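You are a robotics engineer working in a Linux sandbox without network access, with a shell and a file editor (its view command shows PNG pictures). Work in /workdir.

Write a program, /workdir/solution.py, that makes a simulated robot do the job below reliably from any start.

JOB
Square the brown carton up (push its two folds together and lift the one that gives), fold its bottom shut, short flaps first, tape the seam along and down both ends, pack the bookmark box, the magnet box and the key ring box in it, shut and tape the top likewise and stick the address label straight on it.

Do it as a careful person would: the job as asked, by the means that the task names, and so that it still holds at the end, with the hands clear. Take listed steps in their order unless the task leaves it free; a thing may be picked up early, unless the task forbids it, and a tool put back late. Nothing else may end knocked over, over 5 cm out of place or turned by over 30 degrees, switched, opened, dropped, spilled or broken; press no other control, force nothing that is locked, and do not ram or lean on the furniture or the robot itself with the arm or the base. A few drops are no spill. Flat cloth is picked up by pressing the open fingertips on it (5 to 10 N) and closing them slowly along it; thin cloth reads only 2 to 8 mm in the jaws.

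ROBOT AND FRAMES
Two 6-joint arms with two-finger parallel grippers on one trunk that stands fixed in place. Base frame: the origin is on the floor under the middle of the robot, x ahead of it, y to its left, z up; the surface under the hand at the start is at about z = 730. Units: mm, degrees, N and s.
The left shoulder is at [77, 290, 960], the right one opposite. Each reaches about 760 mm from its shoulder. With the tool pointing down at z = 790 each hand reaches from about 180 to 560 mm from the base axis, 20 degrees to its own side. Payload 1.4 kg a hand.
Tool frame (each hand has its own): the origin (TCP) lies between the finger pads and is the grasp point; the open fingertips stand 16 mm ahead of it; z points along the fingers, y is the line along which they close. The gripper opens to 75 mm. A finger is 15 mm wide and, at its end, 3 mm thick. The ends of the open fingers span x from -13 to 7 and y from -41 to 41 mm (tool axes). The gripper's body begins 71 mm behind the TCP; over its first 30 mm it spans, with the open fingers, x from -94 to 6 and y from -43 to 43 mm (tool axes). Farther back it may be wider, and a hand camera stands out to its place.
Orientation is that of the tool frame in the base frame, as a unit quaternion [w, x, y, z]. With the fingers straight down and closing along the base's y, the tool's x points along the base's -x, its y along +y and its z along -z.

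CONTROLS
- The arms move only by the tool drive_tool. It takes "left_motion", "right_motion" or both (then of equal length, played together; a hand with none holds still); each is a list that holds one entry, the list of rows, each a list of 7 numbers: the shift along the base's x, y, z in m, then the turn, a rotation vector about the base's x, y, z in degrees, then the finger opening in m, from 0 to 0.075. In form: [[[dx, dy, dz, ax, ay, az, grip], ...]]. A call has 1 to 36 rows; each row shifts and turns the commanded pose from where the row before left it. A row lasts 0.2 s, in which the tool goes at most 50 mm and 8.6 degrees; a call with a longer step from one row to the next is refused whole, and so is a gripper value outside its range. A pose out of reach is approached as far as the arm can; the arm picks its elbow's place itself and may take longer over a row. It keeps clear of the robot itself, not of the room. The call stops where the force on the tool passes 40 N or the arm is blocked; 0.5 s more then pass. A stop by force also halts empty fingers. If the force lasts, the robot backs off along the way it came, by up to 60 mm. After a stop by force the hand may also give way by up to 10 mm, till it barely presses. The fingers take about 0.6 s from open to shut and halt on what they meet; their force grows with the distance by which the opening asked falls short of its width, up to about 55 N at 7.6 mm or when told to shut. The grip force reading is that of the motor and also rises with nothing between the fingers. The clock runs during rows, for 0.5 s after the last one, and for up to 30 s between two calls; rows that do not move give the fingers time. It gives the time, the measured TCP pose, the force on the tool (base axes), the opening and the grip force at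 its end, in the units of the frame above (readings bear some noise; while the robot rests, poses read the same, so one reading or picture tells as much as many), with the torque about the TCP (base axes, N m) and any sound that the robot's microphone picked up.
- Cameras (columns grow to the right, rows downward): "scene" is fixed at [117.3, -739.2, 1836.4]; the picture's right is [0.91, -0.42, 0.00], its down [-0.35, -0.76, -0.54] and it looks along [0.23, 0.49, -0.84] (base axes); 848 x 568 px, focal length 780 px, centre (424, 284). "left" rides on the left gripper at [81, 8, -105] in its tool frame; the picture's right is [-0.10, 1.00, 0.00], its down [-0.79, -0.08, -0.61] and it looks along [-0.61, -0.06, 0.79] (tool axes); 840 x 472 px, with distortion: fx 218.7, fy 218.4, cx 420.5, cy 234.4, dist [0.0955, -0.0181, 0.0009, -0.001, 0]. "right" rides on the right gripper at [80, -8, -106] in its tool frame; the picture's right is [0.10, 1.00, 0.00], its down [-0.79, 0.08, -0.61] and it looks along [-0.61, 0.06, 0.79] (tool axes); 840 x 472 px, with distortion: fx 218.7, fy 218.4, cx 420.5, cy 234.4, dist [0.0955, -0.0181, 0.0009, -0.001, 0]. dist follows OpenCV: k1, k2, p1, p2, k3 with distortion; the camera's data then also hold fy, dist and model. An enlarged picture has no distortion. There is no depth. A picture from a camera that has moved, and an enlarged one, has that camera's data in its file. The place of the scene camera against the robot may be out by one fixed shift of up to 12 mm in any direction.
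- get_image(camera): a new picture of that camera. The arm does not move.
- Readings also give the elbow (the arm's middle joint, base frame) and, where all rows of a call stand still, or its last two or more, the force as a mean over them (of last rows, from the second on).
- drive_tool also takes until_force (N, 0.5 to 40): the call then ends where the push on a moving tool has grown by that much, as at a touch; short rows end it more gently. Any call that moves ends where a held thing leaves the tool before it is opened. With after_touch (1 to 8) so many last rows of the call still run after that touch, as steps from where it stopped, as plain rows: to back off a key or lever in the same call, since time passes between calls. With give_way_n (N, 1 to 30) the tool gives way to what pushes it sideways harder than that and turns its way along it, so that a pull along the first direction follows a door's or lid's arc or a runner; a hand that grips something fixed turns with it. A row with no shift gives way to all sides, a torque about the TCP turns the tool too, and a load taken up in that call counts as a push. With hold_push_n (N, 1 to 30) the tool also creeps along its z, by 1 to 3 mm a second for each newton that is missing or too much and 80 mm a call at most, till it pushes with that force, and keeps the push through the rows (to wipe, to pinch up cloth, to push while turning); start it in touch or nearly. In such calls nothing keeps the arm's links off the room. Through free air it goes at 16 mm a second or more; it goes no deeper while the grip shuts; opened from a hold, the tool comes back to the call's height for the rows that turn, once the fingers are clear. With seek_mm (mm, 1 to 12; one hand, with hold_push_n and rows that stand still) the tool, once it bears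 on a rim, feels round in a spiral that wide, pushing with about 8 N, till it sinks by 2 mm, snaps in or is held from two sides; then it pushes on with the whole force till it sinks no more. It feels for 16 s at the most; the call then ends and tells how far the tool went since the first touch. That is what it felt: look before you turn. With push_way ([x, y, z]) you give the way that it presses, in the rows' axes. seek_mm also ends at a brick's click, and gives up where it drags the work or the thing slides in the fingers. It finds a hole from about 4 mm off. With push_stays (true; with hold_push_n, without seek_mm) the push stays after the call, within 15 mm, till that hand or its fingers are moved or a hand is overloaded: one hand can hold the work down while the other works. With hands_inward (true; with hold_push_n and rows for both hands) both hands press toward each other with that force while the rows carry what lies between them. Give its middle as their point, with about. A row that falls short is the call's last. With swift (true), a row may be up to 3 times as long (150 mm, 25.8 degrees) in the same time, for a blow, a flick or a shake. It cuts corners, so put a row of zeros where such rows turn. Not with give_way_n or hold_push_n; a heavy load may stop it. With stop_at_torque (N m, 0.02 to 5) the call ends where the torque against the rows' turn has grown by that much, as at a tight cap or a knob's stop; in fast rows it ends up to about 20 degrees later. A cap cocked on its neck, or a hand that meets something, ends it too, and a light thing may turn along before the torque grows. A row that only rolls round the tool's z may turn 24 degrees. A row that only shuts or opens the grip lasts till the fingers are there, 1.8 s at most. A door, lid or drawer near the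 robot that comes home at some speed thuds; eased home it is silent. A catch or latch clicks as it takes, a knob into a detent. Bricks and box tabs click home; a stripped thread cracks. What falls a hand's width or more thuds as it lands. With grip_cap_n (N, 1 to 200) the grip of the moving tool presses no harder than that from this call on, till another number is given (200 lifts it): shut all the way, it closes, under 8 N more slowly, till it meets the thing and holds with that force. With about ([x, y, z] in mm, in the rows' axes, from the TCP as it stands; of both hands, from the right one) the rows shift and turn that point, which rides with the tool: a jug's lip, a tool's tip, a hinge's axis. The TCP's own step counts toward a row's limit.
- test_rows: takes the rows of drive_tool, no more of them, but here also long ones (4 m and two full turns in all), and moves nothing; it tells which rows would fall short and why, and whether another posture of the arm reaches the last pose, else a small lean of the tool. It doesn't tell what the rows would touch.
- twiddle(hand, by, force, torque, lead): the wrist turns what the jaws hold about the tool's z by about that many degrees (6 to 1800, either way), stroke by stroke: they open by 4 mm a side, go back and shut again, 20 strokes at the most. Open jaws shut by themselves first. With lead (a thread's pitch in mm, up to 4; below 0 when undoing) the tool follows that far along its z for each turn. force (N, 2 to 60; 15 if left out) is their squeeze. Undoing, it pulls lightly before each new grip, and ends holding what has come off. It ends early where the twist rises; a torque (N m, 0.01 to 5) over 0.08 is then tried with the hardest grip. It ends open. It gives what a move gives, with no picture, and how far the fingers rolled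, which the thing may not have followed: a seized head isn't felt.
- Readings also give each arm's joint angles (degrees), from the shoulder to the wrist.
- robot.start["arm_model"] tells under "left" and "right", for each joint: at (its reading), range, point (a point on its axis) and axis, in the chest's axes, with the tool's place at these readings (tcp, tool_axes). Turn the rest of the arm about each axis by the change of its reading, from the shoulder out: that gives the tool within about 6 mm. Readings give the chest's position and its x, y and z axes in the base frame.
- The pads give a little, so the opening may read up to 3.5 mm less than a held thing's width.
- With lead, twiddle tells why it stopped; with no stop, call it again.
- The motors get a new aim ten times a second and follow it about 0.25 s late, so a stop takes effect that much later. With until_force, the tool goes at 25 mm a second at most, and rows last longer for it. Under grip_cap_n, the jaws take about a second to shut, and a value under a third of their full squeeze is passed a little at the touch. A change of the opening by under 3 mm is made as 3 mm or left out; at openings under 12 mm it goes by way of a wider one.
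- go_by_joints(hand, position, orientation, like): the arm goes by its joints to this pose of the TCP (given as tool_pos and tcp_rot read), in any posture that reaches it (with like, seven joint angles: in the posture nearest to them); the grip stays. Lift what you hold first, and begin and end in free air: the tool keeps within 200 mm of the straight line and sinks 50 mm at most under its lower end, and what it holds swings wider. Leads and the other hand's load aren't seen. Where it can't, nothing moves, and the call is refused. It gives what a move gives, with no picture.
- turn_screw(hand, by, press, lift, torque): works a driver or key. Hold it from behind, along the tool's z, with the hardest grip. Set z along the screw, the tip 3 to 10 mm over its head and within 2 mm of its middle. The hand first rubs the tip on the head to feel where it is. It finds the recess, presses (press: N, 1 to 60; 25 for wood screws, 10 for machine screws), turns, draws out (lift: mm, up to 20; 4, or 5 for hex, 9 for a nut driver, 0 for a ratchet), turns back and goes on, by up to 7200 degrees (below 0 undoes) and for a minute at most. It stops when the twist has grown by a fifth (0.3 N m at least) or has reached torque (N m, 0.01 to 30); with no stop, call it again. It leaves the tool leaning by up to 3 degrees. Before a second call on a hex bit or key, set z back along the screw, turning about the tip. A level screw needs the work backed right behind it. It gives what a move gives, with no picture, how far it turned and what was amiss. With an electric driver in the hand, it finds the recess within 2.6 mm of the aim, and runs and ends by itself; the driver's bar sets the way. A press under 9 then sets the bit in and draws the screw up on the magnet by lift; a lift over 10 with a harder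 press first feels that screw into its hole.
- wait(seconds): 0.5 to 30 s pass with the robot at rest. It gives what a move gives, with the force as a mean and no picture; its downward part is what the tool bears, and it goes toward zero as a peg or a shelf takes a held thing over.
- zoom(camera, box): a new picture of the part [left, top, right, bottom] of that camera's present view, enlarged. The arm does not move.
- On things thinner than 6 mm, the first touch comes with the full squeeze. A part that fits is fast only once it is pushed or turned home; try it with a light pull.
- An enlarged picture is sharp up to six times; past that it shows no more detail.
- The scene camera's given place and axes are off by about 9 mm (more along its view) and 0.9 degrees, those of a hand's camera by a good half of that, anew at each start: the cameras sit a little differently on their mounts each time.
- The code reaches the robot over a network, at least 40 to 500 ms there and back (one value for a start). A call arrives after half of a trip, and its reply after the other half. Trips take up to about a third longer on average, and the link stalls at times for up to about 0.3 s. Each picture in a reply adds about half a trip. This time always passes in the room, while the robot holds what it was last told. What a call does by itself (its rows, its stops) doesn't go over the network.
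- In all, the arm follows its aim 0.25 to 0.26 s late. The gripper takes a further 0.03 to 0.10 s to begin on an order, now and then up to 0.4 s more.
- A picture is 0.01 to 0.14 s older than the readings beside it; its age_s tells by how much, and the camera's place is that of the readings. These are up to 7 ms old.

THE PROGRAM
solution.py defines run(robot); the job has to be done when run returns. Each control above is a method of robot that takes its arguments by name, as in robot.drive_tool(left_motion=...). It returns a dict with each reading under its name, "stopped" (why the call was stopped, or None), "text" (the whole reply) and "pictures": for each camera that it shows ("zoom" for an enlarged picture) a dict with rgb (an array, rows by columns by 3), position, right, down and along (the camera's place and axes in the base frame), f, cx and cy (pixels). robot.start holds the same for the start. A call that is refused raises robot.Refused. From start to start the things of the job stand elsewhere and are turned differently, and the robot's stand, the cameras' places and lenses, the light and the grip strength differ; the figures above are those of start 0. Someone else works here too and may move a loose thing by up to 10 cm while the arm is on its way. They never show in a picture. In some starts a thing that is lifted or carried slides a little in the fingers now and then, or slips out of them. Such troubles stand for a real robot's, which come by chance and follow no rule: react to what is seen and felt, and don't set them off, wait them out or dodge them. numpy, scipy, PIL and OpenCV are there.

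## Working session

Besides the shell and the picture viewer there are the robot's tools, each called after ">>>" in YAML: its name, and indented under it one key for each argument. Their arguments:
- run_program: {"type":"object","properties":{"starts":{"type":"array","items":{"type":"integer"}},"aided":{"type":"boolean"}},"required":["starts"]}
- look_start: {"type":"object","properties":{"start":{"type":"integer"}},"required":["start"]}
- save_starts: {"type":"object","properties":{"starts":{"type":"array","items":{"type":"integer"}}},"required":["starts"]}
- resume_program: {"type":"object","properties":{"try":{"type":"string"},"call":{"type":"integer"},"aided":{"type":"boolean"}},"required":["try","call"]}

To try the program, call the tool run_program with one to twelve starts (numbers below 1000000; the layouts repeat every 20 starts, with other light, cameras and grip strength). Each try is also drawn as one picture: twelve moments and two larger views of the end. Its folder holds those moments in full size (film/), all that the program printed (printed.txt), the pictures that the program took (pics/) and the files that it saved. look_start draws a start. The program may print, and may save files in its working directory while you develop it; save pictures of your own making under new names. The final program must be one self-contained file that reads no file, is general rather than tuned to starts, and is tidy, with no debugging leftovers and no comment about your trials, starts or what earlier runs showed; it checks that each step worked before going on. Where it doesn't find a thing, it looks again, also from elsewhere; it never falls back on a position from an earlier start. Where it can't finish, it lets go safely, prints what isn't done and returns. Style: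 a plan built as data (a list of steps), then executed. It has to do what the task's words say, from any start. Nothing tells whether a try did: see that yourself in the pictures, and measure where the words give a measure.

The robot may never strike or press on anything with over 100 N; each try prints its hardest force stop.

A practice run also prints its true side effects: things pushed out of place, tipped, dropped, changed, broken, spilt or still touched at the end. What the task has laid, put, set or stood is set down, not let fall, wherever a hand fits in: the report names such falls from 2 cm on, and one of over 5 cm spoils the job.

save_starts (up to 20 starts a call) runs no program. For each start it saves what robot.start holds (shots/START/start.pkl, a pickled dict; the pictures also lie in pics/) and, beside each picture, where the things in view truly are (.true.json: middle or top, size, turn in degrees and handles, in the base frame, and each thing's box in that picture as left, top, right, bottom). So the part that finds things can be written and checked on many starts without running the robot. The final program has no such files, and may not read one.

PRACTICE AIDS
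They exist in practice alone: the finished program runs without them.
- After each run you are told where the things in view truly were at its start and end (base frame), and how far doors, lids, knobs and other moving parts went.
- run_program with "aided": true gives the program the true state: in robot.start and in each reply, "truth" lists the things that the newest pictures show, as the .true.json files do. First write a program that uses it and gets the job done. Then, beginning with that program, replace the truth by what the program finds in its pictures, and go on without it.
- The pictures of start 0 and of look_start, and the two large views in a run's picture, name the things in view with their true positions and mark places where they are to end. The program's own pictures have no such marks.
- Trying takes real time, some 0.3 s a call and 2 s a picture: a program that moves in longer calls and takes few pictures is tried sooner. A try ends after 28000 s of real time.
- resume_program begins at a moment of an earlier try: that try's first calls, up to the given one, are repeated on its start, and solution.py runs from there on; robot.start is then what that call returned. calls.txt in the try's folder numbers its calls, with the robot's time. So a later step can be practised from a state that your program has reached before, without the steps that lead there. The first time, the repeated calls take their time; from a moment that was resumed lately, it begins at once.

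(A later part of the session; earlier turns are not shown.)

View /workdir/w/a.png

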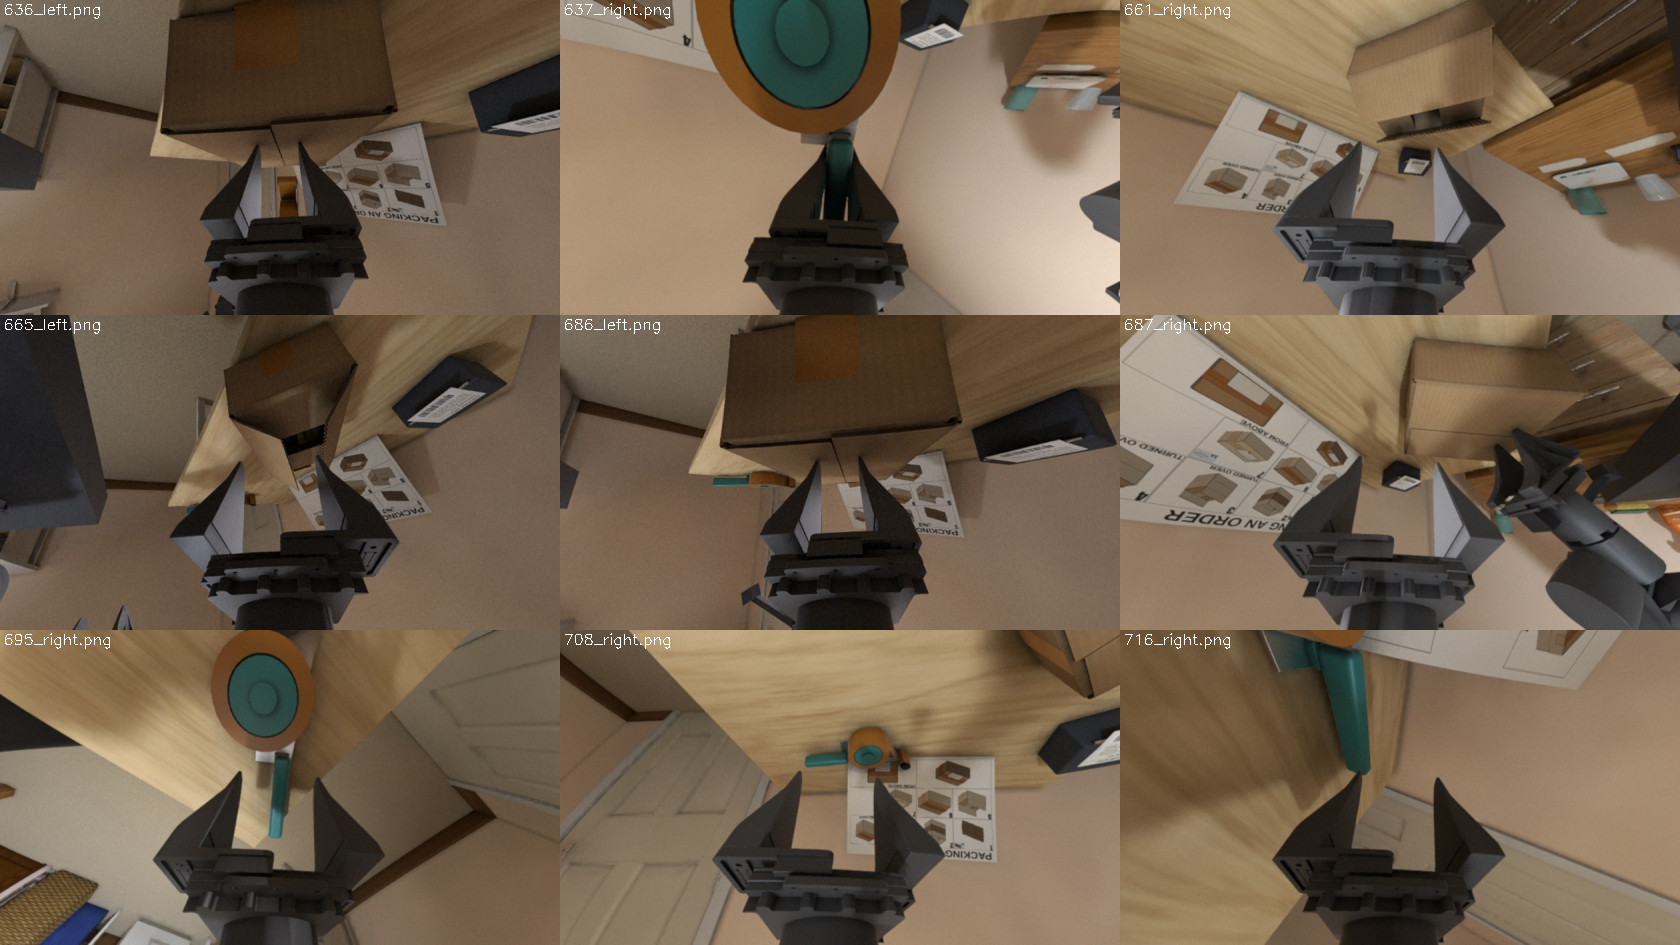

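>>> run_program:
  starts: [300,302,304,305,307,309,310,312]
  aided: false

```text
start 300: the program ran to its end; ended at 1551 s after 769 calls; force stops 0; side effects: none; picture: runs/109_start300/film.png
truly, at the start (base frame, mm): brown carton middle [374.0, -142.0, 732.0], turned -74.0 degrees; bookmark box middle [524.0, 173.0, 742.0], turned 14.0 degrees; brown carton inside top [332.0, -154.0, 813.0], turned -74.0 degrees; magnet box middle [499.0, 50.0, 746.0], turned -18.0 degrees; key ring box middle [341.0, 78.0, 744.0], turned -61.0 degrees; address label middle [680.0, 113.0, 805.0], turned -113.0 degrees; chipboard gift tag middle [340.0, 640.0, 761.0], turned -7.0 degrees; brown carton left bottom flap middle [282.0, -136.0, 738.0], turned to 0.0 degrees (shut 90.0, open 0.0); brown carton front bottom flap middle [287.0, -167.0, 732.0], turned to 0.0 degrees (shut 90.0, open 0.0); kitchen scale tare button middle [365.0, 724.0, 779.0], slid to -0.0 (shut 0.0, open 2.0); brown carton left wall middle [366.0, -113.0, 738.0], turned to 2.0 degrees (shut 90.0, open 0.0); chipboard gift tag middle [170.0, 640.0, 761.0], turned 6.0 degrees; brown carton back bottom flap middle [330.0, -320.0, 741.0], turned to 0.0 degrees (shut 90.0, open 0.0); brown carton left top flap middle [450.0, -89.0, 738.0], turned to 0.0 degrees (shut 90.0, open 0.0); brown carton back wall middle [418.0, -295.0, 741.0], turned to 178.0 degrees (shut 90.0, open 0.0); brown carton front top flap middle [462.0, -116.0, 732.0], turned to 0.0 degrees (shut 90.0, open 0.0)
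truly, at the end (base frame, mm): brown carton middle [479.0, -35.0, 782.0], turned -39.0 degrees; address label middle [460.0, -76.0, 835.0], turned -128.0 degrees; teal tape gun middle [535.0, -550.0, 759.0], turned 22.0 degrees; chipboard gift tag middle [170.0, 640.0, 761.0], turned 6.0 degrees; chipboard gift tag middle [340.0, 640.0, 761.0], turned -7.0 degrees; brown carton right top flap middle [485.0, -147.0, 829.0], turned to 90.0 degrees (shut 90.0, open 0.0); brown carton right wall middle [518.0, -171.0, 782.0], turned to 87.6 degrees (shut 90.0, open 0.0); ink pad middle [50.0, 770.0, 768.0], turned 90.0 degrees; brown carton back wall middle [382.0, -167.0, 782.0], turned to 92.4 degrees (shut 90.0, open 0.0); brown carton back top flap middle [407.0, -135.0, 833.0], turned to 90.2 degrees (shut 90.0, open 0.0); kitchen scale middle [310.0, 810.0, 769.0], turned 0.0 degrees; leaflet middle [732.0, -204.0, 863.0], turned -89.0 degrees
truly, parts that move: brown carton left bottom flap turns from 90 (shut) to 0 (open) degrees: 0 at the start, -0.1 to 134.8 on the way, 89.7 at the end; brown carton front bottom flap turns from 90 (shut) to 0 (open) degrees: 0 at the start, -1.2 to 90.3 on the way, 90 at the end; kitchen scale tare button slides from 0 (shut) to 2 (open) mm: -0 at the start, -0 to -0 on the way, -0 at the end; brown carton left wall turns from 90 (shut) to 0 (open) degrees: 2 at the start, 2 to 130.3 on the way, 87.6 at the end; brown carton back bottom flap turns from 90 (shut) to 0 (open) degrees: 0 at the start, -6.6 to 90.3 on the way, 90 at the end; brown carton left top flap turns from 90 (shut) to 0 (open) degrees: 0 at the start, -0.4 to 134 on the way, 90 at the end; brown carton back wall turns from 90 (shut) to 0 (open) degrees: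 178 at the start, 49.7 to 178 on the way, 92.4 at the end; brown carton front top flap turns from 90 (shut) to 0 (open) degrees: 0 at the start, -3.6 to 90.3 on the way, 90.3 at the end
The carton is packed, taped shut and labelled.

start 302: the program ran to its end; ended at 1516 s after 842 calls; force stops 0; side effects: none; picture: runs/109_start302/film.png
truly, at the start (base frame, mm): bookmark box middle [405.0, 201.0, 742.0], turned -27.0 degrees; brown carton inside top [427.0, -119.0, 813.0], turned -101.0 degrees; magnet box middle [498.0, 89.0, 746.0], turned 7.0 degrees; key ring box middle [310.0, 8.0, 744.0], turned -177.0 degrees; address label middle [671.0, 44.0, 805.0], turned -61.0 degrees; brown carton back bottom flap middle [351.0, -267.0, 741.0], turned to 0.0 degrees (shut 90.0, open 0.0); brown carton front bottom flap middle [381.0, -110.0, 732.0], turned to 0.0 degrees (shut 90.0, open 0.0); brown carton left bottom flap middle [391.0, -81.0, 738.0], turned to 0.0 degrees (shut 90.0, open 0.0); brown carton right bottom flap middle [350.0, -298.0, 735.0], turned to -0.0 degrees (shut 90.0, open 0.0); brown carton back wall middle [441.0, -284.0, 741.0], turned to 178.0 degrees (shut 90.0, open 0.0); brown carton left wall middle [476.0, -98.0, 738.0], turned to 2.0 degrees (shut 90.0, open 0.0); brown carton right wall middle [436.0, -314.0, 735.0], turned to 2.0 degrees (shut 90.0, open 0.0); brown carton back top flap middle [531.0, -301.0, 741.0], turned to 0.0 degrees (shut 90.0, open 0.0); brown carton left top flap middle [562.0, -114.0, 738.0], turned to 0.0 degrees (shut 90.0, open 0.0); brown carton front top flap middle [561.0, -144.0, 732.0], turned to 0.0 degrees (shut 90.0, open 0.0); brown carton right top flap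 middle [521.0, -330.0, 735.0], turned to -0.0 degrees (shut 90.0, open 0.0)
truly, at the end (base frame, mm): brown carton middle [490.0, -88.0, 782.0], turned -33.0 degrees; address label middle [471.0, -130.0, 835.0], turned -121.0 degrees; teal tape gun middle [490.0, -528.0, 759.0], turned 5.0 degrees; brown carton back wall middle [405.0, -228.0, 782.0], turned to 92.4 degrees (shut 90.0, open 0.0); brown carton back top flap middle [427.0, -194.0, 833.0], turned to 90.2 degrees (shut 90.0, open 0.0); brown carton right top flap middle [506.0, -198.0, 829.0], turned to 90.0 degrees (shut 90.0, open 0.0); brown carton right wall middle [541.0, -220.0, 782.0], turned to 87.6 degrees (shut 90.0, open 0.0); brown carton front top flap middle [467.0, -122.0, 833.0], turned to 90.3 degrees (shut 90.0, open 0.0); leaflet middle [773.0, -368.0, 863.0], turned -86.0 degrees; brown carton left top flap middle [389.0, -118.0, 829.0], turned to 90.0 degrees (shut 90.0, open 0.0); brown carton left wall middle [354.0, -97.0, 782.0], turned to 87.6 degrees (shut 90.0, open 0.0); brown carton front bottom flap middle [467.0, -122.0, 732.0], turned to 90.0 degrees (shut 90.0, open 0.0)
truly, parts that move: brown carton back bottom flap turns from 90 (shut) to 0 (open) degrees: 0 at the start, -5.3 to 90.3 on the way, 90 at the end; brown carton front bottom flap turns from 90 (shut) to 0 (open) degrees: 0 at the start, -0.1 to 90.3 on the way, 90 at the end; brown carton left bottom flap turns from 90 (shut) to 0 (open) degrees: 0 at the start, 0 to 133.7 on the way, 89.7 at the end; brown carton right bottom flap turns from 90 (shut) to 0 (open) degrees: -0 at the start, -0.3 to 137.2 on the way, 89.7 at the end; brown carton back wall turns from 90 (shut) to 0 (open) degrees: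 178 at the start, 50.2 to 178 on the way, 92.4 at the end; brown carton left wall turns from 90 (shut) to 0 (open) degrees: 2 at the start, 2 to 129.8 on the way, 87.6 at the end; brown carton right wall turns from 90 (shut) to 0 (open) degrees: 2 at the start, 2 to 129.8 on the way, 87.6 at the end; brown carton back top flap turns from 90 (shut) to 0 (open) degrees: 0 at the start, -8 to 90.3 on the way, 90.2 at the end
About to pack the bookmark box: the bookmark box has moved.
Trying to pack the bookmark box: stopped in row 6 (left hand): the held thing left the tool.
The carton is packed, taped shut and labelled.

start 304: the program ran to its end; ended at 1455 s after 872 calls; force stops 0; side effects: none; picture: runs/109_start304/film.png
truly, at the start (base frame, mm): brown carton middle [379.0, -208.0, 732.0], turned -102.0 degrees; bookmark box middle [258.0, 106.0, 742.0], turned -116.0 degrees; brown carton inside top [336.0, -199.0, 813.0], turned -102.0 degrees; magnet box middle [443.0, 44.0, 746.0], turned 67.0 degrees; key ring box middle [224.0, -41.0, 744.0], turned 67.0 degrees; address label middle [553.0, 64.0, 805.0], turned -77.0 degrees; chipboard gift tag middle [240.0, 540.0, 761.0], turned -7.0 degrees; brown carton left bottom flap middle [300.0, -161.0, 738.0], turned to 0.0 degrees (shut 90.0, open 0.0); kitchen scale tare button middle [265.0, 624.0, 779.0], slid to -0.0 (shut 0.0, open 2.0); brown carton front bottom flap middle [290.0, -189.0, 732.0], turned to 0.0 degrees (shut 90.0, open 0.0); brown carton left wall middle [386.0, -179.0, 738.0], turned to 2.0 degrees (shut 90.0, open 0.0); brown carton back bottom flap middle [256.0, -345.0, 741.0], turned to 0.0 degrees (shut 90.0, open 0.0); brown carton left top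 flap middle [471.0, -197.0, 738.0], turned to 0.0 degrees (shut 90.0, open 0.0); brown carton back wall middle [345.0, -365.0, 741.0], turned to 178.0 degrees (shut 90.0, open 0.0); brown carton front top flap middle [468.0, -228.0, 732.0], turned to 0.0 degrees (shut 90.0, open 0.0); brown carton right bottom flap middle [254.0, -376.0, 735.0], turned to -0.0 degrees (shut 90.0, open 0.0)
truly, at the end (base frame, mm): address label middle [421.0, -161.0, 835.0], turned -146.0 degrees; teal tape gun middle [349.0, -659.0, 759.0], turned 19.0 degrees; chipboard gift tag middle [240.0, 540.0, 761.0], turned -7.0 degrees; kitchen scale tare button middle [265.0, 624.0, 779.0], slid to -0.0 (shut 0.0, open 2.0); kitchen scale middle [210.0, 710.0, 769.0], turned 0.0 degrees; leaflet middle [637.0, -408.0, 863.0], turned -87.0 degrees; brown carton right wall middle [450.0, -269.0, 782.0], turned to 87.6 degrees (shut 90.0, open 0.0); brown carton right top flap middle [425.0, -237.0, 829.0], turned to 90.0 degrees (shut 90.0, open 0.0); brown carton back wall middle [320.0, -228.0, 782.0], turned to 92.4 degrees (shut 90.0, open 0.0); brown carton back top flap middle [353.0, -205.0, 833.0], turned to 90.2 degrees (shut 90.0, open 0.0)
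truly, parts that move: brown carton left bottom flap turns from 90 (shut) to 0 (open) degrees: 0 at the start, -1 to 135.7 on the way, 89.7 at the end; kitchen scale tare button slides from 0 (shut) to 2 (open) mm: -0 at the start, -0 to -0 on the way, -0 at the end; brown carton front bottom flap turns from 90 (shut) to 0 (open) degrees: 0 at the start, -1.6 to 90.3 on the way, 90 at the end; brown carton left wall turns from 90 (shut) to 0 (open) degrees: 2 at the start, 2 to 122.3 on the way, 87.6 at the end; brown carton back bottom flap turns from 90 (shut) to 0 (open) degrees: 0 at the start, -8.7 to 90.3 on the way, 90 at the end; brown carton left top flap turns from 90 (shut) to 0 (open) degrees: 0 at the start, -1 to 127.3 on the way, 90 at the end; brown carton back wall turns from 90 (shut) to 0 (open) degrees: 178 at the start, 57.7 to 178 on the way, 92.4 at the end; brown carton front top flap turns from 90 (shut) to 0 (open) degrees: 0 at the start, -2 to 90.3 on the way, 90.3 at the end
About to square the carton up: the carton has slipped from between the hands.
About to square the carton up: the carton has moved.
About to fold the bottom's long flaps: the carton has moved.
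About to fold the bottom's long flaps: the carton has moved.
Trying to pack the bookmark box: stopped in row 9 (right hand): the held thing left the tool.
Trying to pack the bookmark box: something stopped the bookmark box on its way into the carton.
The carton is packed, taped shut and labelled.

start 305: the program ran to its end; ended at 1365 s after 825 calls; force stops 0; side effects: none; picture: runs/109_start305/film.png
truly, at the start (base frame, mm): brown carton middle [334.0, -268.0, 732.0], turned -97.0 degrees; bookmark box middle [234.0, -16.0, 742.0], turned 101.0 degrees; brown carton inside top [290.0, -263.0, 813.0], turned -97.0 degrees; magnet box middle [324.0, -22.0, 746.0], turned 102.0 degrees; key ring box middle [281.0, 121.0, 744.0], turned 172.0 degrees; address label middle [431.0, 93.0, 805.0], turned -87.0 degrees; brown carton left wall middle [338.0, -239.0, 738.0], turned to 2.0 degrees (shut 90.0, open 0.0); brown carton back wall middle [313.0, -427.0, 741.0], turned to 178.0 degrees (shut 90.0, open 0.0); brown carton front top flap middle [425.0, -280.0, 732.0], turned to 0.0 degrees (shut 90.0, open 0.0); brown carton left top flap middle [425.0, -250.0, 738.0], turned to 0.0 degrees (shut 90.0, open 0.0); brown carton front bottom flap middle [243.0, -257.0, 732.0], turned to 0.0 degrees (shut 90.0, open 0.0); brown carton left bottom flap middle [251.0, -227.0, 738.0], turned to 0.0 degrees (shut 90.0, open 0.0); brown carton back top flap middle [404.0, -439.0, 741.0], turned to 0.0 degrees (shut 90.0, open 0.0); brown carton back bottom flap middle [223.0, -415.0, 741.0], turned to 0.0 degrees (shut 90.0, open 0.0); label feeder middle [457.0, 94.0, 767.0], turned -87.0 degrees; leaflet middle [619.0, -269.0, 863.0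], turned -98.0 degrees
truly, at the end (base frame, mm): brown carton middle [451.0, -105.0, 782.0], turned -53.0 degrees; address label middle [420.0, -131.0, 835.0], turned -141.0 degrees; teal tape gun middle [364.0, -651.0, 759.0], turned 3.0 degrees; brown carton right top flap middle [429.0, -214.0, 829.0], turned to 90.0 degrees (shut 90.0, open 0.0); brown carton back wall middle [324.0, -208.0, 782.0], turned to 91.9 degrees (shut 90.0, open 0.0)
truly, parts that move: brown carton left wall turns from 90 (shut) to 0 (open) degrees: 2 at the start, 2 to 131.8 on the way, 88.1 at the end; brown carton back wall turns from 90 (shut) to 0 (open) degrees: 178 at the start, 48.2 to 178 on the way, 91.9 at the end; brown carton front top flap turns from 90 (shut) to 0 (open) degrees: 0 at the start, -1.6 to 90.3 on the way, 90.3 at the end; brown carton left top flap turns from 90 (shut) to 0 (open) degrees: 0 at the start, -1 to 130.1 on the way, 90 at the end; brown carton front bottom flap turns from 90 (shut) to 0 (open) degrees: 0 at the start, -1.4 to 90.3 on the way, 90 at the end; brown carton left bottom flap turns from 90 (shut) to 0 (open) degrees: 0 at the start, -0.2 to 133.2 on the way, 89.7 at the end; brown carton back top flap turns from 90 (shut) to 0 (open) degrees: 0 at the start, -10.4 to 90.3 on the way, 90.2 at the end; brown carton back bottom flap turns from 90 (shut) to 0 (open) degrees: 0 at the start, -8.7 to 90.3 on the way, 90 at the end
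The carton is packed, taped shut and labelled.

start 307: the program ran to its end; ended at 1262 s after 731 calls; force stops 0; side effects: none; picture: runs/109_start307/film.png
truly, at the start (base frame, mm): brown carton middle [443.0, -89.0, 732.0], turned -87.0 degrees; bookmark box middle [459.0, 279.0, 742.0], turned 51.0 degrees; brown carton inside top [399.0, -92.0, 813.0], turned -87.0 degrees; magnet box middle [523.0, 127.0, 746.0], turned 24.0 degrees; key ring box middle [373.0, 126.0, 744.0], turned -145.0 degrees; address label middle [694.0, 114.0, 805.0], turned -94.0 degrees; brown carton left bottom flap middle [354.0, -64.0, 738.0], turned to 0.0 degrees (shut 90.0, open 0.0); brown carton front bottom flap middle [352.0, -94.0, 732.0], turned to 0.0 degrees (shut 90.0, open 0.0); brown carton left wall middle [441.0, -59.0, 738.0], turned to 2.0 degrees (shut 90.0, open 0.0); brown carton back bottom flap middle [361.0, -254.0, 741.0], turned to 0.0 degrees (shut 90.0, open 0.0); brown carton right bottom flap middle [367.0, -284.0, 735.0], turned to -0.0 degrees (shut 90.0, open 0.0); brown carton back wall middle [453.0, -249.0, 741.0], turned to 178.0 degrees (shut 90.0, open 0.0); brown carton left top flap middle [529.0, -54.0, 738.0], turned to 0.0 degrees (shut 90.0, open 0.0); brown carton front top flap middle [534.0, -84.0, 732.0], turned to 0.0 degrees (shut 90.0, open 0.0); brown carton right wall middle [454.0, -279.0, 735.0], turned to 2.0 degrees (shut 90.0, open 0.0); brown carton back top flap middle [544.0, -243.0, 741.0], turned to 0.0 degrees (shut 90.0, open 0.0)
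truly, at the end (base frame, mm): brown carton middle [473.0, -41.0, 782.0], turned -40.0 degrees; address label middle [451.0, -82.0, 835.0], turned -128.0 degrees; teal tape gun middle [446.0, -503.0, 759.0], turned 2.0 degrees; chipboard gift tag middle [170.0, 690.0, 761.0], turned 6.0 degrees; brown carton back wall middle [372.0, -170.0, 782.0], turned to 92.3 degrees (shut 90.0, open 0.0); brown carton back top flap middle [398.0, -139.0, 833.0], turned to 90.2 degrees (shut 90.0, open 0.0); brown carton right top flap middle [476.0, -153.0, 829.0], turned to 90.0 degrees (shut 90.0, open 0.0); chipboard gift tag middle [340.0, 690.0, 761.0], turned -7.0 degrees; brown carton right wall middle [507.0, -178.0, 782.0], turned to 87.7 degrees (shut 90.0, open 0.0); brown carton front top flap middle [447.0, -72.0, 833.0], turned to 90.3 degrees (shut 90.0, open 0.0); brown carton left top flap middle [369.0, -58.0, 829.0], turned to 90.0 degrees (shut 90.0, open 0.0)
truly, parts that move: brown carton left bottom flap turns from 90 (shut) to 0 (open) degrees: 0 at the start, -0.3 to 135.7 on the way, 89.7 at the end; brown carton front bottom flap turns from 90 (shut) to 0 (open) degrees: 0 at the start, 0 to 90.3 on the way, 90 at the end; brown carton left wall turns from 90 (shut) to 0 (open) degrees: 2 at the start, 2 to 129.8 on the way, 87.7 at the end; brown carton back bottom flap turns from 90 (shut) to 0 (open) degrees: 0 at the start, -10.3 to 90.3 on the way, 90 at the end; brown carton right bottom flap turns from 90 (shut) to 0 (open) degrees: -0 at the start, -0.5 to 137.1 on the way, 89.7 at the end; brown carton back wall turns from 90 (shut) to 0 (open) degrees: 178 at the start, 50.2 to 178 on the way, 92.3 at the end; brown carton left top flap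 turns from 90 (shut) to 0 (open) degrees: 0 at the start, -0.5 to 134.6 on the way, 90 at the end; brown carton front top flap turns from 90 (shut) to 0 (open) degrees: 0 at the start, -1.1 to 90.3 on the way, 90.3 at the end
The carton is packed, taped shut and labelled.

start 309: the program ran to its end; ended at 1461 s after 850 calls; force stops 0; side effects: none; picture: runs/109_start309/film.png
truly, at the start (base frame, mm): brown carton middle [399.0, -212.0, 732.0], turned -83.0 degrees; bookmark box middle [338.0, 107.0, 742.0], turned -168.0 degrees; brown carton inside top [355.0, -217.0, 813.0], turned -83.0 degrees; magnet box middle [382.0, -41.0, 746.0], turned 1.0 degrees; key ring box middle [235.0, -62.0, 744.0], turned 22.0 degrees; address label middle [558.0, 3.0, 805.0], turned -88.0 degrees; brown carton back bottom flap middle [328.0, -381.0, 741.0], turned to 0.0 degrees (shut 90.0, open 0.0); brown carton back wall middle [419.0, -370.0, 741.0], turned to 178.0 degrees (shut 90.0, open 0.0); brown carton front bottom flap middle [309.0, -223.0, 732.0], turned to 0.0 degrees (shut 90.0, open 0.0); brown carton left bottom flap middle [309.0, -192.0, 738.0], turned to 0.0 degrees (shut 90.0, open 0.0); brown carton left wall middle [396.0, -182.0, 738.0], turned to 2.0 degrees (shut 90.0, open 0.0); brown carton back top flap middle [509.0, -359.0, 741.0], turned to 0.0 degrees (shut 90.0, open 0.0); chipboard gift tag middle [240.0, 540.0, 761.0], turned -7.0 degrees; brown carton front top flap middle [490.0, -201.0, 732.0], turned to 0.0 degrees (shut 90.0, open 0.0); brown carton left top flap middle [483.0, -171.0, 738.0], turned to 0.0 degrees (shut 90.0, open 0.0); kitchen scale tare button middle [265.0, 624.0, 779.0],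 slid to -0.0 (shut 0.0, open 2.0)
truly, at the end (base frame, mm): brown carton middle [458.0, -94.0, 782.0], turned -46.0 degrees; address label middle [433.0, -128.0, 835.0], turned -137.0 degrees; teal tape gun middle [358.0, -608.0, 759.0], turned -7.0 degrees; brown carton back wall middle [344.0, -211.0, 782.0], turned to 91.5 degrees (shut 90.0, open 0.0); brown carton back top flap middle [373.0, -182.0, 833.0], turned to 90.2 degrees (shut 90.0, open 0.0)
truly, parts that move: brown carton back bottom flap turns from 90 (shut) to 0 (open) degrees: 0 at the start, -8.8 to 90.3 on the way, 90 at the end; brown carton back wall turns from 90 (shut) to 0 (open) degrees: 178 at the start, 48.9 to 178 on the way, 91.5 at the end; brown carton front bottom flap turns from 90 (shut) to 0 (open) degrees: 0 at the start, -1.5 to 90.3 on the way, 90 at the end; brown carton left bottom flap turns from 90 (shut) to 0 (open) degrees: 0 at the start, 0 to 134.3 on the way, 89.7 at the end; brown carton left wall turns from 90 (shut) to 0 (open) degrees: 2 at the start, 2 to 131.1 on the way, 88.5 at the end; brown carton back top flap turns from 90 (shut) to 0 (open) degrees: 0 at the start, -10.6 to 90.3 on the way, 90.2 at the end; brown carton front top flap turns from 90 (shut) to 0 (open) degrees: 0 at the start, -1.2 to 90.3 on the way, 90.3 at the end; brown carton left top flap turns from 90 (shut) to 0 (open) degrees: 0 at the start, -3.2 to 132 on the way, 90 at the end
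Trying to pack the bookmark box: stopped in row 4 (right hand): the held thing left the tool.
Trying to pack the magnet box: something stopped the magnet box on its way into the carton.
Trying to pack the key ring box: stopped in row 6 (right hand): the held thing left the tool.
The carton is packed, taped shut and labelled.

start 310: the program ran to its end; ended at 1359 s after 753 calls; force stops 0; side effects: none; picture: runs/109_start310/film.png
truly, at the start (base frame, mm): brown carton middle [400.0, -120.0, 732.0], turned -90.0 degrees; bookmark box middle [436.0, 136.0, 742.0], turned 145.0 degrees; brown carton inside top [355.0, -120.0, 813.0], turned -90.0 degrees; magnet box middle [589.0, -16.0, 746.0], turned -102.0 degrees; key ring box middle [295.0, 158.0, 744.0], turned -82.0 degrees; address label middle [575.0, 120.0, 805.0], turned -90.0 degrees; brown carton front bottom flap middle [309.0, -120.0, 732.0], turned to 0.0 degrees (shut 90.0, open 0.0); brown carton left bottom flap middle [313.0, -90.0, 738.0], turned to 0.0 degrees (shut 90.0, open 0.0); brown carton left wall middle [400.0, -90.0, 738.0], turned to 2.0 degrees (shut 90.0, open 0.0); brown carton back bottom flap middle [309.0, -280.0, 741.0], turned to 0.0 degrees (shut 90.0, open 0.0); brown carton back wall middle [400.0, -280.0, 741.0], turned to 178.0 degrees (shut 90.0, open 0.0); brown carton right bottom flap middle [313.0, -310.0, 735.0], turned to -0.0 degrees (shut 90.0, open 0.0); brown carton right wall middle [400.0, -310.0, 735.0], turned to 2.0 degrees (shut 90.0, open 0.0); brown carton front top flap middle [491.0, -120.0, 732.0], turned to 0.0 degrees (shut 90.0, open 0.0); brown carton left top flap middle [487.0, -90.0, 738.0], turned to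 0.0 degrees (shut 90.0, open 0.0); brown carton back top flap middle [491.0, -280.0, 741.0], turned to 0.0 degrees (shut 90.0, open 0.0)
truly, at the end (base frame, mm): brown carton middle [468.0, -37.0, 782.0], turned -43.0 degrees; address label middle [442.0, -73.0, 835.0], turned -133.0 degrees; teal tape gun middle [443.0, -530.0, 759.0], turned 10.0 degrees; chipboard gift tag middle [120.0, 640.0, 761.0], turned 6.0 degrees; chipboard gift tag middle [290.0, 640.0, 761.0], turned -7.0 degrees; brown carton right top flap middle [465.0, -149.0, 829.0], turned to 90.0 degrees (shut 90.0, open 0.0); brown carton back wall middle [361.0, -161.0, 782.0], turned to 92.3 degrees (shut 90.0, open 0.0); brown carton right wall middle [496.0, -175.0, 782.0], turned to 87.7 degrees (shut 90.0, open 0.0); brown carton back top flap middle [388.0, -131.0, 833.0], turned to 90.2 degrees (shut 90.0, open 0.0)
truly, parts that move: brown carton front bottom flap turns from 90 (shut) to 0 (open) degrees: 0 at the start, -1.5 to 90.3 on the way, 90 at the end; brown carton left bottom flap turns from 90 (shut) to 0 (open) degrees: 0 at the start, -0.4 to 135.2 on the way, 89.7 at the end; brown carton left wall turns from 90 (shut) to 0 (open) degrees: 2 at the start, 2 to 130.8 on the way, 87.7 at the end; brown carton back bottom flap turns from 90 (shut) to 0 (open) degrees: 0 at the start, -8.7 to 90.3 on the way, 90 at the end; brown carton back wall turns from 90 (shut) to 0 (open) degrees: 178 at the start, 49.2 to 178 on the way, 92.3 at the end; brown carton right bottom flap turns from 90 (shut) to 0 (open) degrees: -0 at the start, -0.7 to 137.7 on the way, 89.7 at the end; brown carton right wall turns from 90 (shut) to 0 (open) degrees: 2 at the start, 2 to 130.8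 on the way, 87.7 at the end; brown carton front top flap turns from 90 (shut) to 0 (open) degrees: 0 at the start, -2.2 to 90.3 on the way, 90.3 at the end
Trying to pack the magnet box: the magnet box is not between the fingers.
The carton is packed, taped shut and labelled.

start 312: the program ran to its end; ended at 1456 s after 749 calls; force stops 0; side effects: none; picture: runs/109_start312/film.png
truly, at the start (base frame, mm): brown carton middle [460.0, -220.0, 732.0], turned -90.0 degrees; bookmark box middle [357.0, 6.0, 742.0], turned -96.0 degrees; brown carton inside top [415.0, -220.0, 813.0], turned -90.0 degrees; magnet box middle [558.0, -1.0, 746.0], turned 129.0 degrees; key ring box middle [564.0, 141.0, 744.0], turned -3.0 degrees; address label middle [708.0, 17.0, 805.0], turned -120.0 degrees; chipboard gift tag middle [390.0, 540.0, 761.0], turned -7.0 degrees; kitchen scale tare button middle [415.0, 624.0, 779.0], slid to -0.0 (shut 0.0, open 2.0); chipboard gift tag middle [220.0, 540.0, 761.0], turned 6.0 degrees; brown carton left bottom flap middle [372.0, -190.0, 738.0], turned to 0.0 degrees (shut 90.0, open 0.0); brown carton front bottom flap middle [368.0, -220.0, 732.0], turned to 0.0 degrees (shut 90.0, open 0.0); kitchen scale middle [360.0, 710.0, 769.0], turned 0.0 degrees; brown carton left wall middle [460.0, -190.0, 738.0], turned to 2.0 degrees (shut 90.0, open 0.0); brown carton back bottom flap middle [368.0, -380.0, 741.0], turned to 0.0 degrees (shut 90.0, open 0.0); brown carton back wall middle [459.0, -380.0, 741.0], turned to 178.0 degrees (shut 90.0, open 0.0); brown carton left top flap middle [547.0, -190.0, 738.0], turned to 0.0 degrees (shut 90.0, open 0.0)
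truly, at the end (base frame, mm): brown carton middle [477.0, -50.0, 782.0], turned -39.0 degrees; address label middle [451.0, -99.0, 835.0], turned -130.0 degrees; teal tape gun middle [513.0, -619.0, 759.0], turned 5.0 degrees; chipboard gift tag middle [390.0, 540.0, 761.0], turned -7.0 degrees; brown carton right wall middle [514.0, -186.0, 782.0], turned to 87.6 degrees (shut 90.0, open 0.0); brown carton right top flap middle [482.0, -162.0, 829.0], turned to 90.0 degrees (shut 90.0, open 0.0); brown carton back wall middle [379.0, -181.0, 782.0], turned to 92.4 degrees (shut 90.0, open 0.0); brown carton back top flap middle [404.0, -149.0, 833.0], turned to 90.2 degrees (shut 90.0, open 0.0)
truly, parts that move: kitchen scale tare button slides from 0 (shut) to 2 (open) mm: -0 at the start, -0 to -0 on the way, -0 at the end; brown carton left bottom flap turns from 90 (shut) to 0 (open) degrees: 0 at the start, 0 to 133.1 on the way, 89.7 at the end; brown carton front bottom flap turns from 90 (shut) to 0 (open) degrees: 0 at the start, -1.5 to 90.3 on the way, 90 at the end; brown carton left wall turns from 90 (shut) to 0 (open) degrees: 2 at the start, 2 to 130.5 on the way, 87.6 at the end; brown carton back bottom flap turns from 90 (shut) to 0 (open) degrees: 0 at the start, -7.7 to 90.3 on the way, 90 at the end; brown carton back wall turns from 90 (shut) to 0 (open) degrees: 178 at the start, 49.5 to 178 on the way, 92.4 at the end; brown carton left top flap turns from 90 (shut) to 0 (open) degrees: 0 at the start, -0.3 to 134.4 on the way, 90 at the end; brown carton front top flap turns from 90 (shut) to 0 (open) degrees: 0 at the start, -1 to 90.3 on the way, 90.3 at the end
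The carton is packed, taped shut and labelled.
```

```bash
cd /workdir/dev; python3 vf.py 109_start300 109_start302 109_start304 109_start305; cp ../w/a.png ../w/b.png; python3 vf.py 109_start307 109_start309 109_start310 109_start312; cat ../fin/l_pack.py
```

```text
109_start300 [382, 741]
109_start302 [394, 801]
109_start304 [428, 849]
109_start305 [389, 795]
109_start307 [356, 704]
109_start309 [396, 824]
109_start310 [369, 728]
109_start312 [385, 722]


# ---------------------------------------------------------------- packing

Berth = namedtuple("Berth", "across along end lean")
Berth.__doc__ = """A box's place on the carton's floor, the end of the carton that the fingers point to, and
their lean across it, which keeps the wrist off the far flap."""
BERTHS = {"bookmark box": Berth(-33, 0, 1, 0), "magnet box": Berth(38, -45, -1, 14), "key ring box": Berth(38, 58, 1, 14)}
CARTON_FLOOR = -47


def packing_grasp(name, box):
    """The box is held off its middle, so that the gripper stays in the middle of the carton."""
    berth = BERTHS[name]
    return Grasp(15, 22 - berth.along * berth.end, 0, 0, box.size[2] - 23)


def berthed(carton, name, size, up=0):
    """A box in its berth; or, leaning, above it and nearer the carton's middle."""
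    berth = BERTHS[name]
    across, lean = berth.across * np.interp(up, (40, 100), (1, 0.5)), berth.lean * (up > 0)
    height = CARTON_FLOOR + size[2] / 2 + size[1] / 2 * abs(cos_sin(lean)[1]) + up
    return Box(carton.at(across, berth.along, height), carton.rotation @ ry(-lean) @ rz(90 * berth.end), size)


def lies_in(carton, box):
    across, along, height = (box.centre - carton.centre) @ carton.rotation
    return carton.upright and abs(across) < 75 and abs(along) < 105 and height < 35


def facing_right_hand(box):
    """The box, seen so that its x points away from the right shoulder."""
    return box.facing(heading(box.centre - SHOULDER[RIGHT]))


def handing_ease(job, name, box, floor):
    box = facing_right_hand(box)
    least = grasp_ease(job, RIGHT, name, box, packing_grasp(name, box), floor)
    return min(least, job.rig.ease([{RIGHT: box_aim(box, packing_grasp(name, box)).up(130)}], [name], floor))


def lower_into_carton(job, name):
    """Takes the box that the right hand holds down into its berth, lets go of it and comes out again."""
    rig, arm = job.rig, job.rig[RIGHT]

    def over(up, grip=0.0):
        return {RIGHT: held.aim_for(berthed(job.carton, name, held.size, up), grip)}

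    held = arm.cargo
    job.approach(CARTON, over(200), SIDES)
    job.sight_load(RIGHT, [RIGHT], ("pitch", "turn"))
    held = arm.cargo
    rig.move(over(200))
    rig.settle(RIGHT)
    if not rig.move(over(100), over(40), speed=5, touch=8):
        rig.settle(RIGHT)
        rig.move(over(3), speed=4, touch=6)
    height = arm.here().tcp[2] - over(1)[RIGHT].tcp[2]
    way_out = [up for up in (40, 100, 190) if up > height] or [200]
    if height > 36:
        rig.move(*map(over, way_out), speed=14)
        raise Trouble(f"something stopped the {name} on its way into the carton")
    job.leave(RIGHT, berthed(job.carton, name, held.size))
    opening = held.size[1] + 9
    rig.grip([RIGHT], opening)
    rig.move(*(over(up, opening) for up in way_out), speed=14, loose=True)


def pack(job, name):
    if not lies_in(job.carton, job.things[name]):
        if handing_ease(job, name, job.things[name], 8) <= 8:
            pass_on(job, RIGHT, name, lambda place, wanted: handing_ease(job, name, place, wanted) > wanted)
        job.park(LEFT)
        job.things[name] = facing_right_hand(job.things[name])
        pick_box(job, RIGHT, name, packing_grasp(name, job.things[name]))
        lower_into_carton(job, name)
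    if not job.glance(name, [RIGHT], ["z", "pitch"], {"x": 14, "y": 14}):
        job.find(name, RIGHT)
    if not lies_in(job.carton, job.things[name]):
        raise Trouble(f"the {name} is not in the carton")
    del job.things[name]


def bring_before(job):
    """Sets the packed carton before the robot."""
    carry(job, folding_place(job))
```

View /workdir/w/b.png

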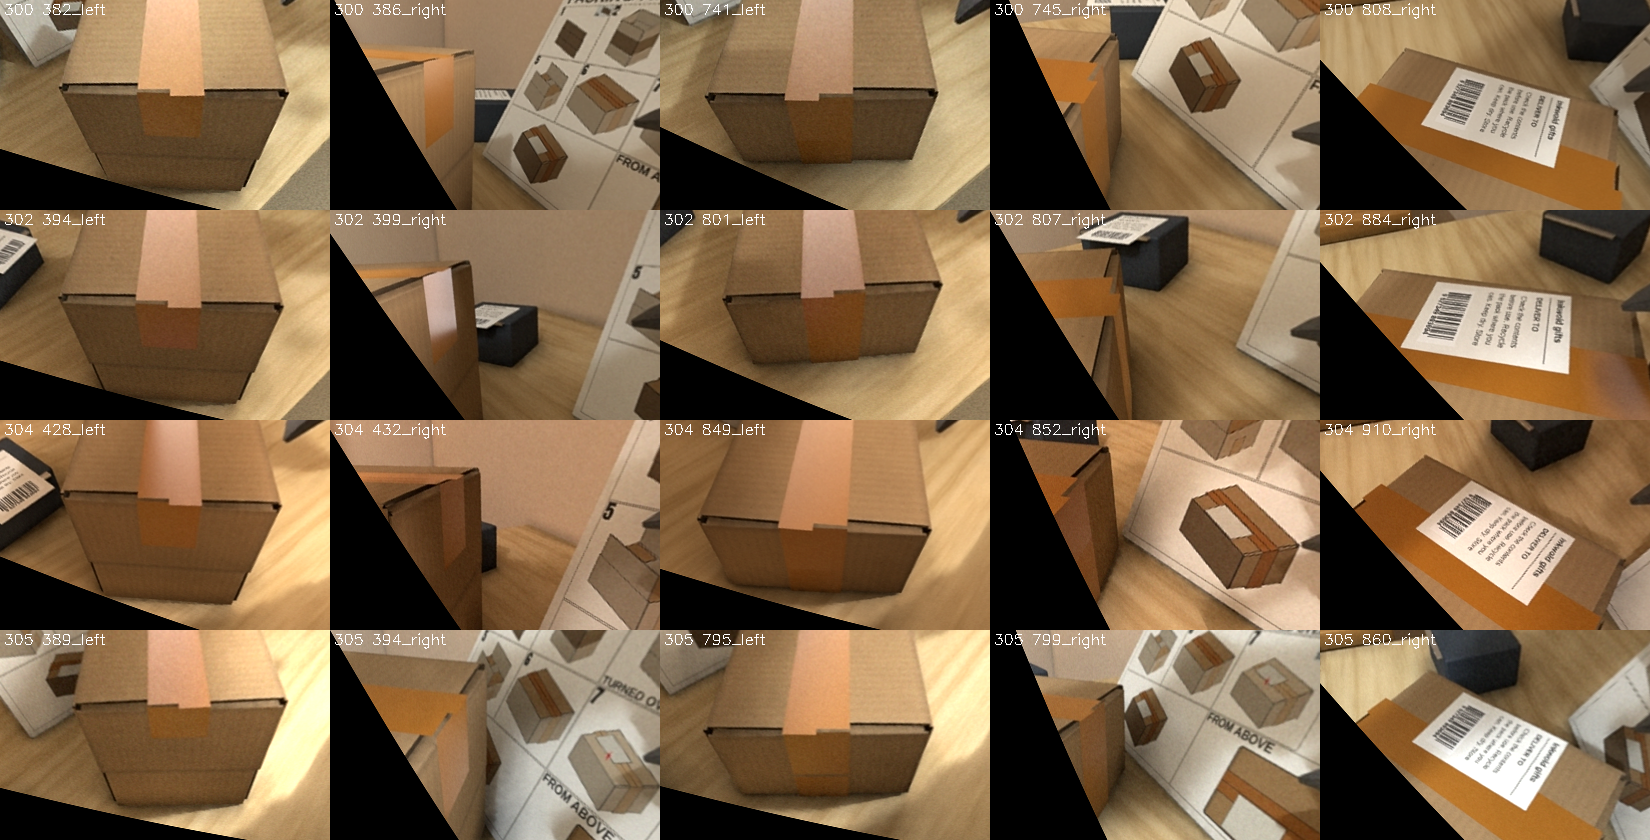

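View /workdir/w/a.png

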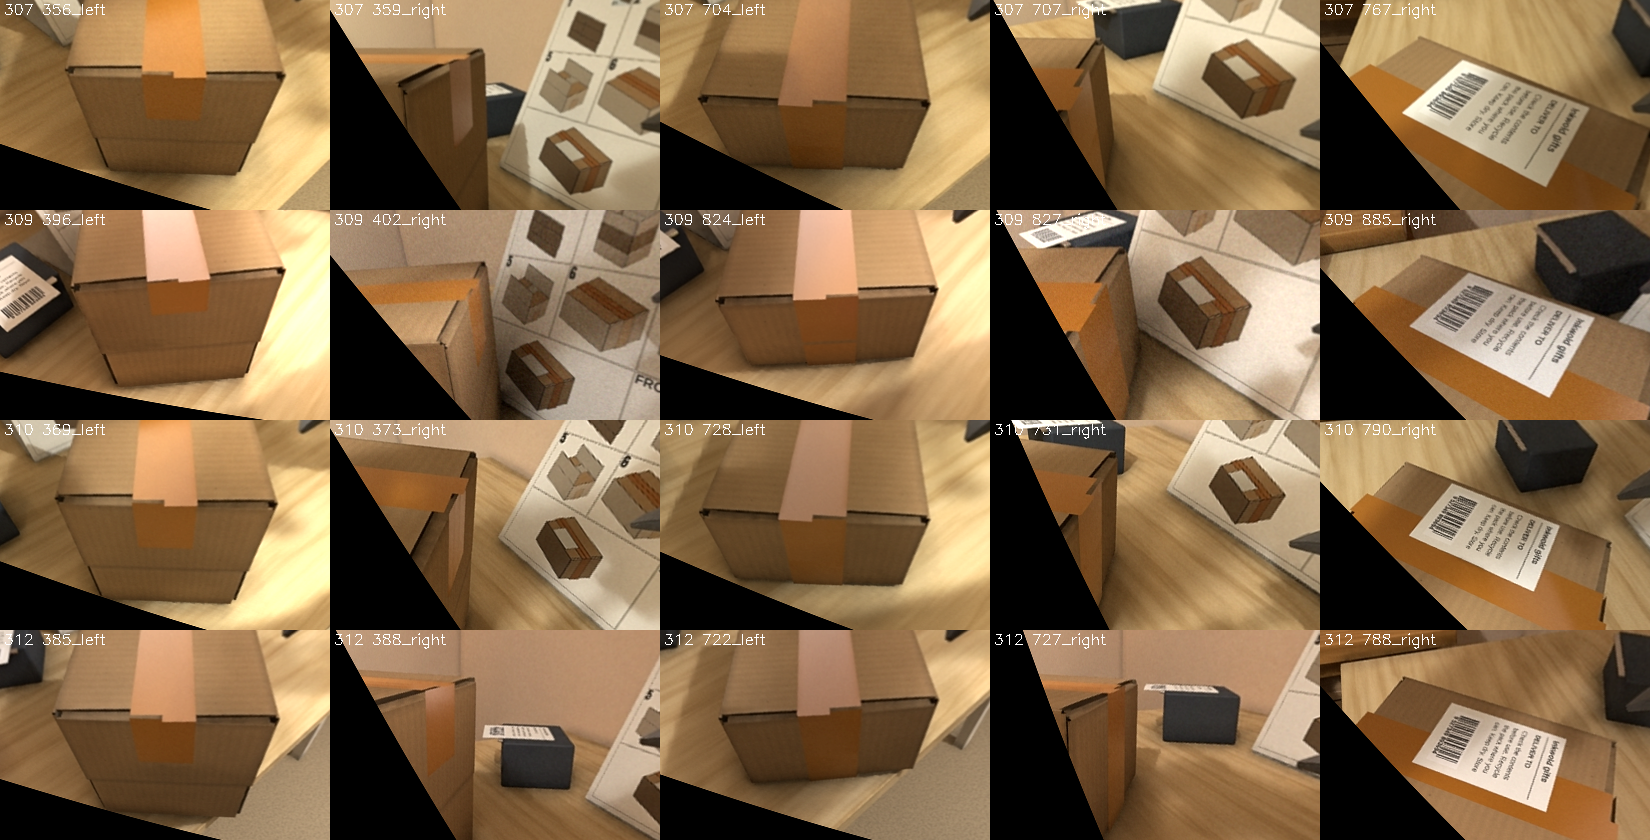

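```bash
cd /workdir/dev; cat > tl.py <<'E'
from off import *
import re
ims=[]
for d in sorted(sum((glob.glob(f'/workdir/runs/{a}*') for a in sys.argv[1:]),[])):
    r=os.path.basename(d); L=open(d+'/log.txt').read()
    if '== 9 done' not in L: continue
    T=L[L.index('== 8 '):L.index('== 9 done')]
    p=int(re.findall(r'see carton p(\d+)',T)[-1]); c=obj(r,f'fit{p:03d}')['fit'].thing
    R=np.array([eval(x) for x in re.findall(r'roll:\d+/m R(\[[^\]]*\])',T)])
    for v,s in zip(shots(r,[p-1,p]),(1,-1)):
        P=np.array([[c.at(x,113.4*s,52.7-z) for x in np.arange(-50,50,.7)] for z in np.arange(-15,100,.7)])
        im,ok=v.sample(v.rgb,P); im=np.clip(im*(130/np.median(im[...,0])),0,255).astype('u1')
        for z in (0,25,50,75): cv2.line(im,(0,int((z+15)/.7)),(22,int((z+15)/.7)),(0,255,255))
        q=R[R[:,1]*s>110]; q=q[q[:,1]*s<135]
        cv2.putText(im,f'{r[9:]}{v.hand[0]} {q[:,2].min()}',(3,12),0,.4,(255,255,255)); ims.append(im)
save(tile(ims,12))
E
python3 tl.py 103_ 104_ 105_
```

```text
(no output)
```

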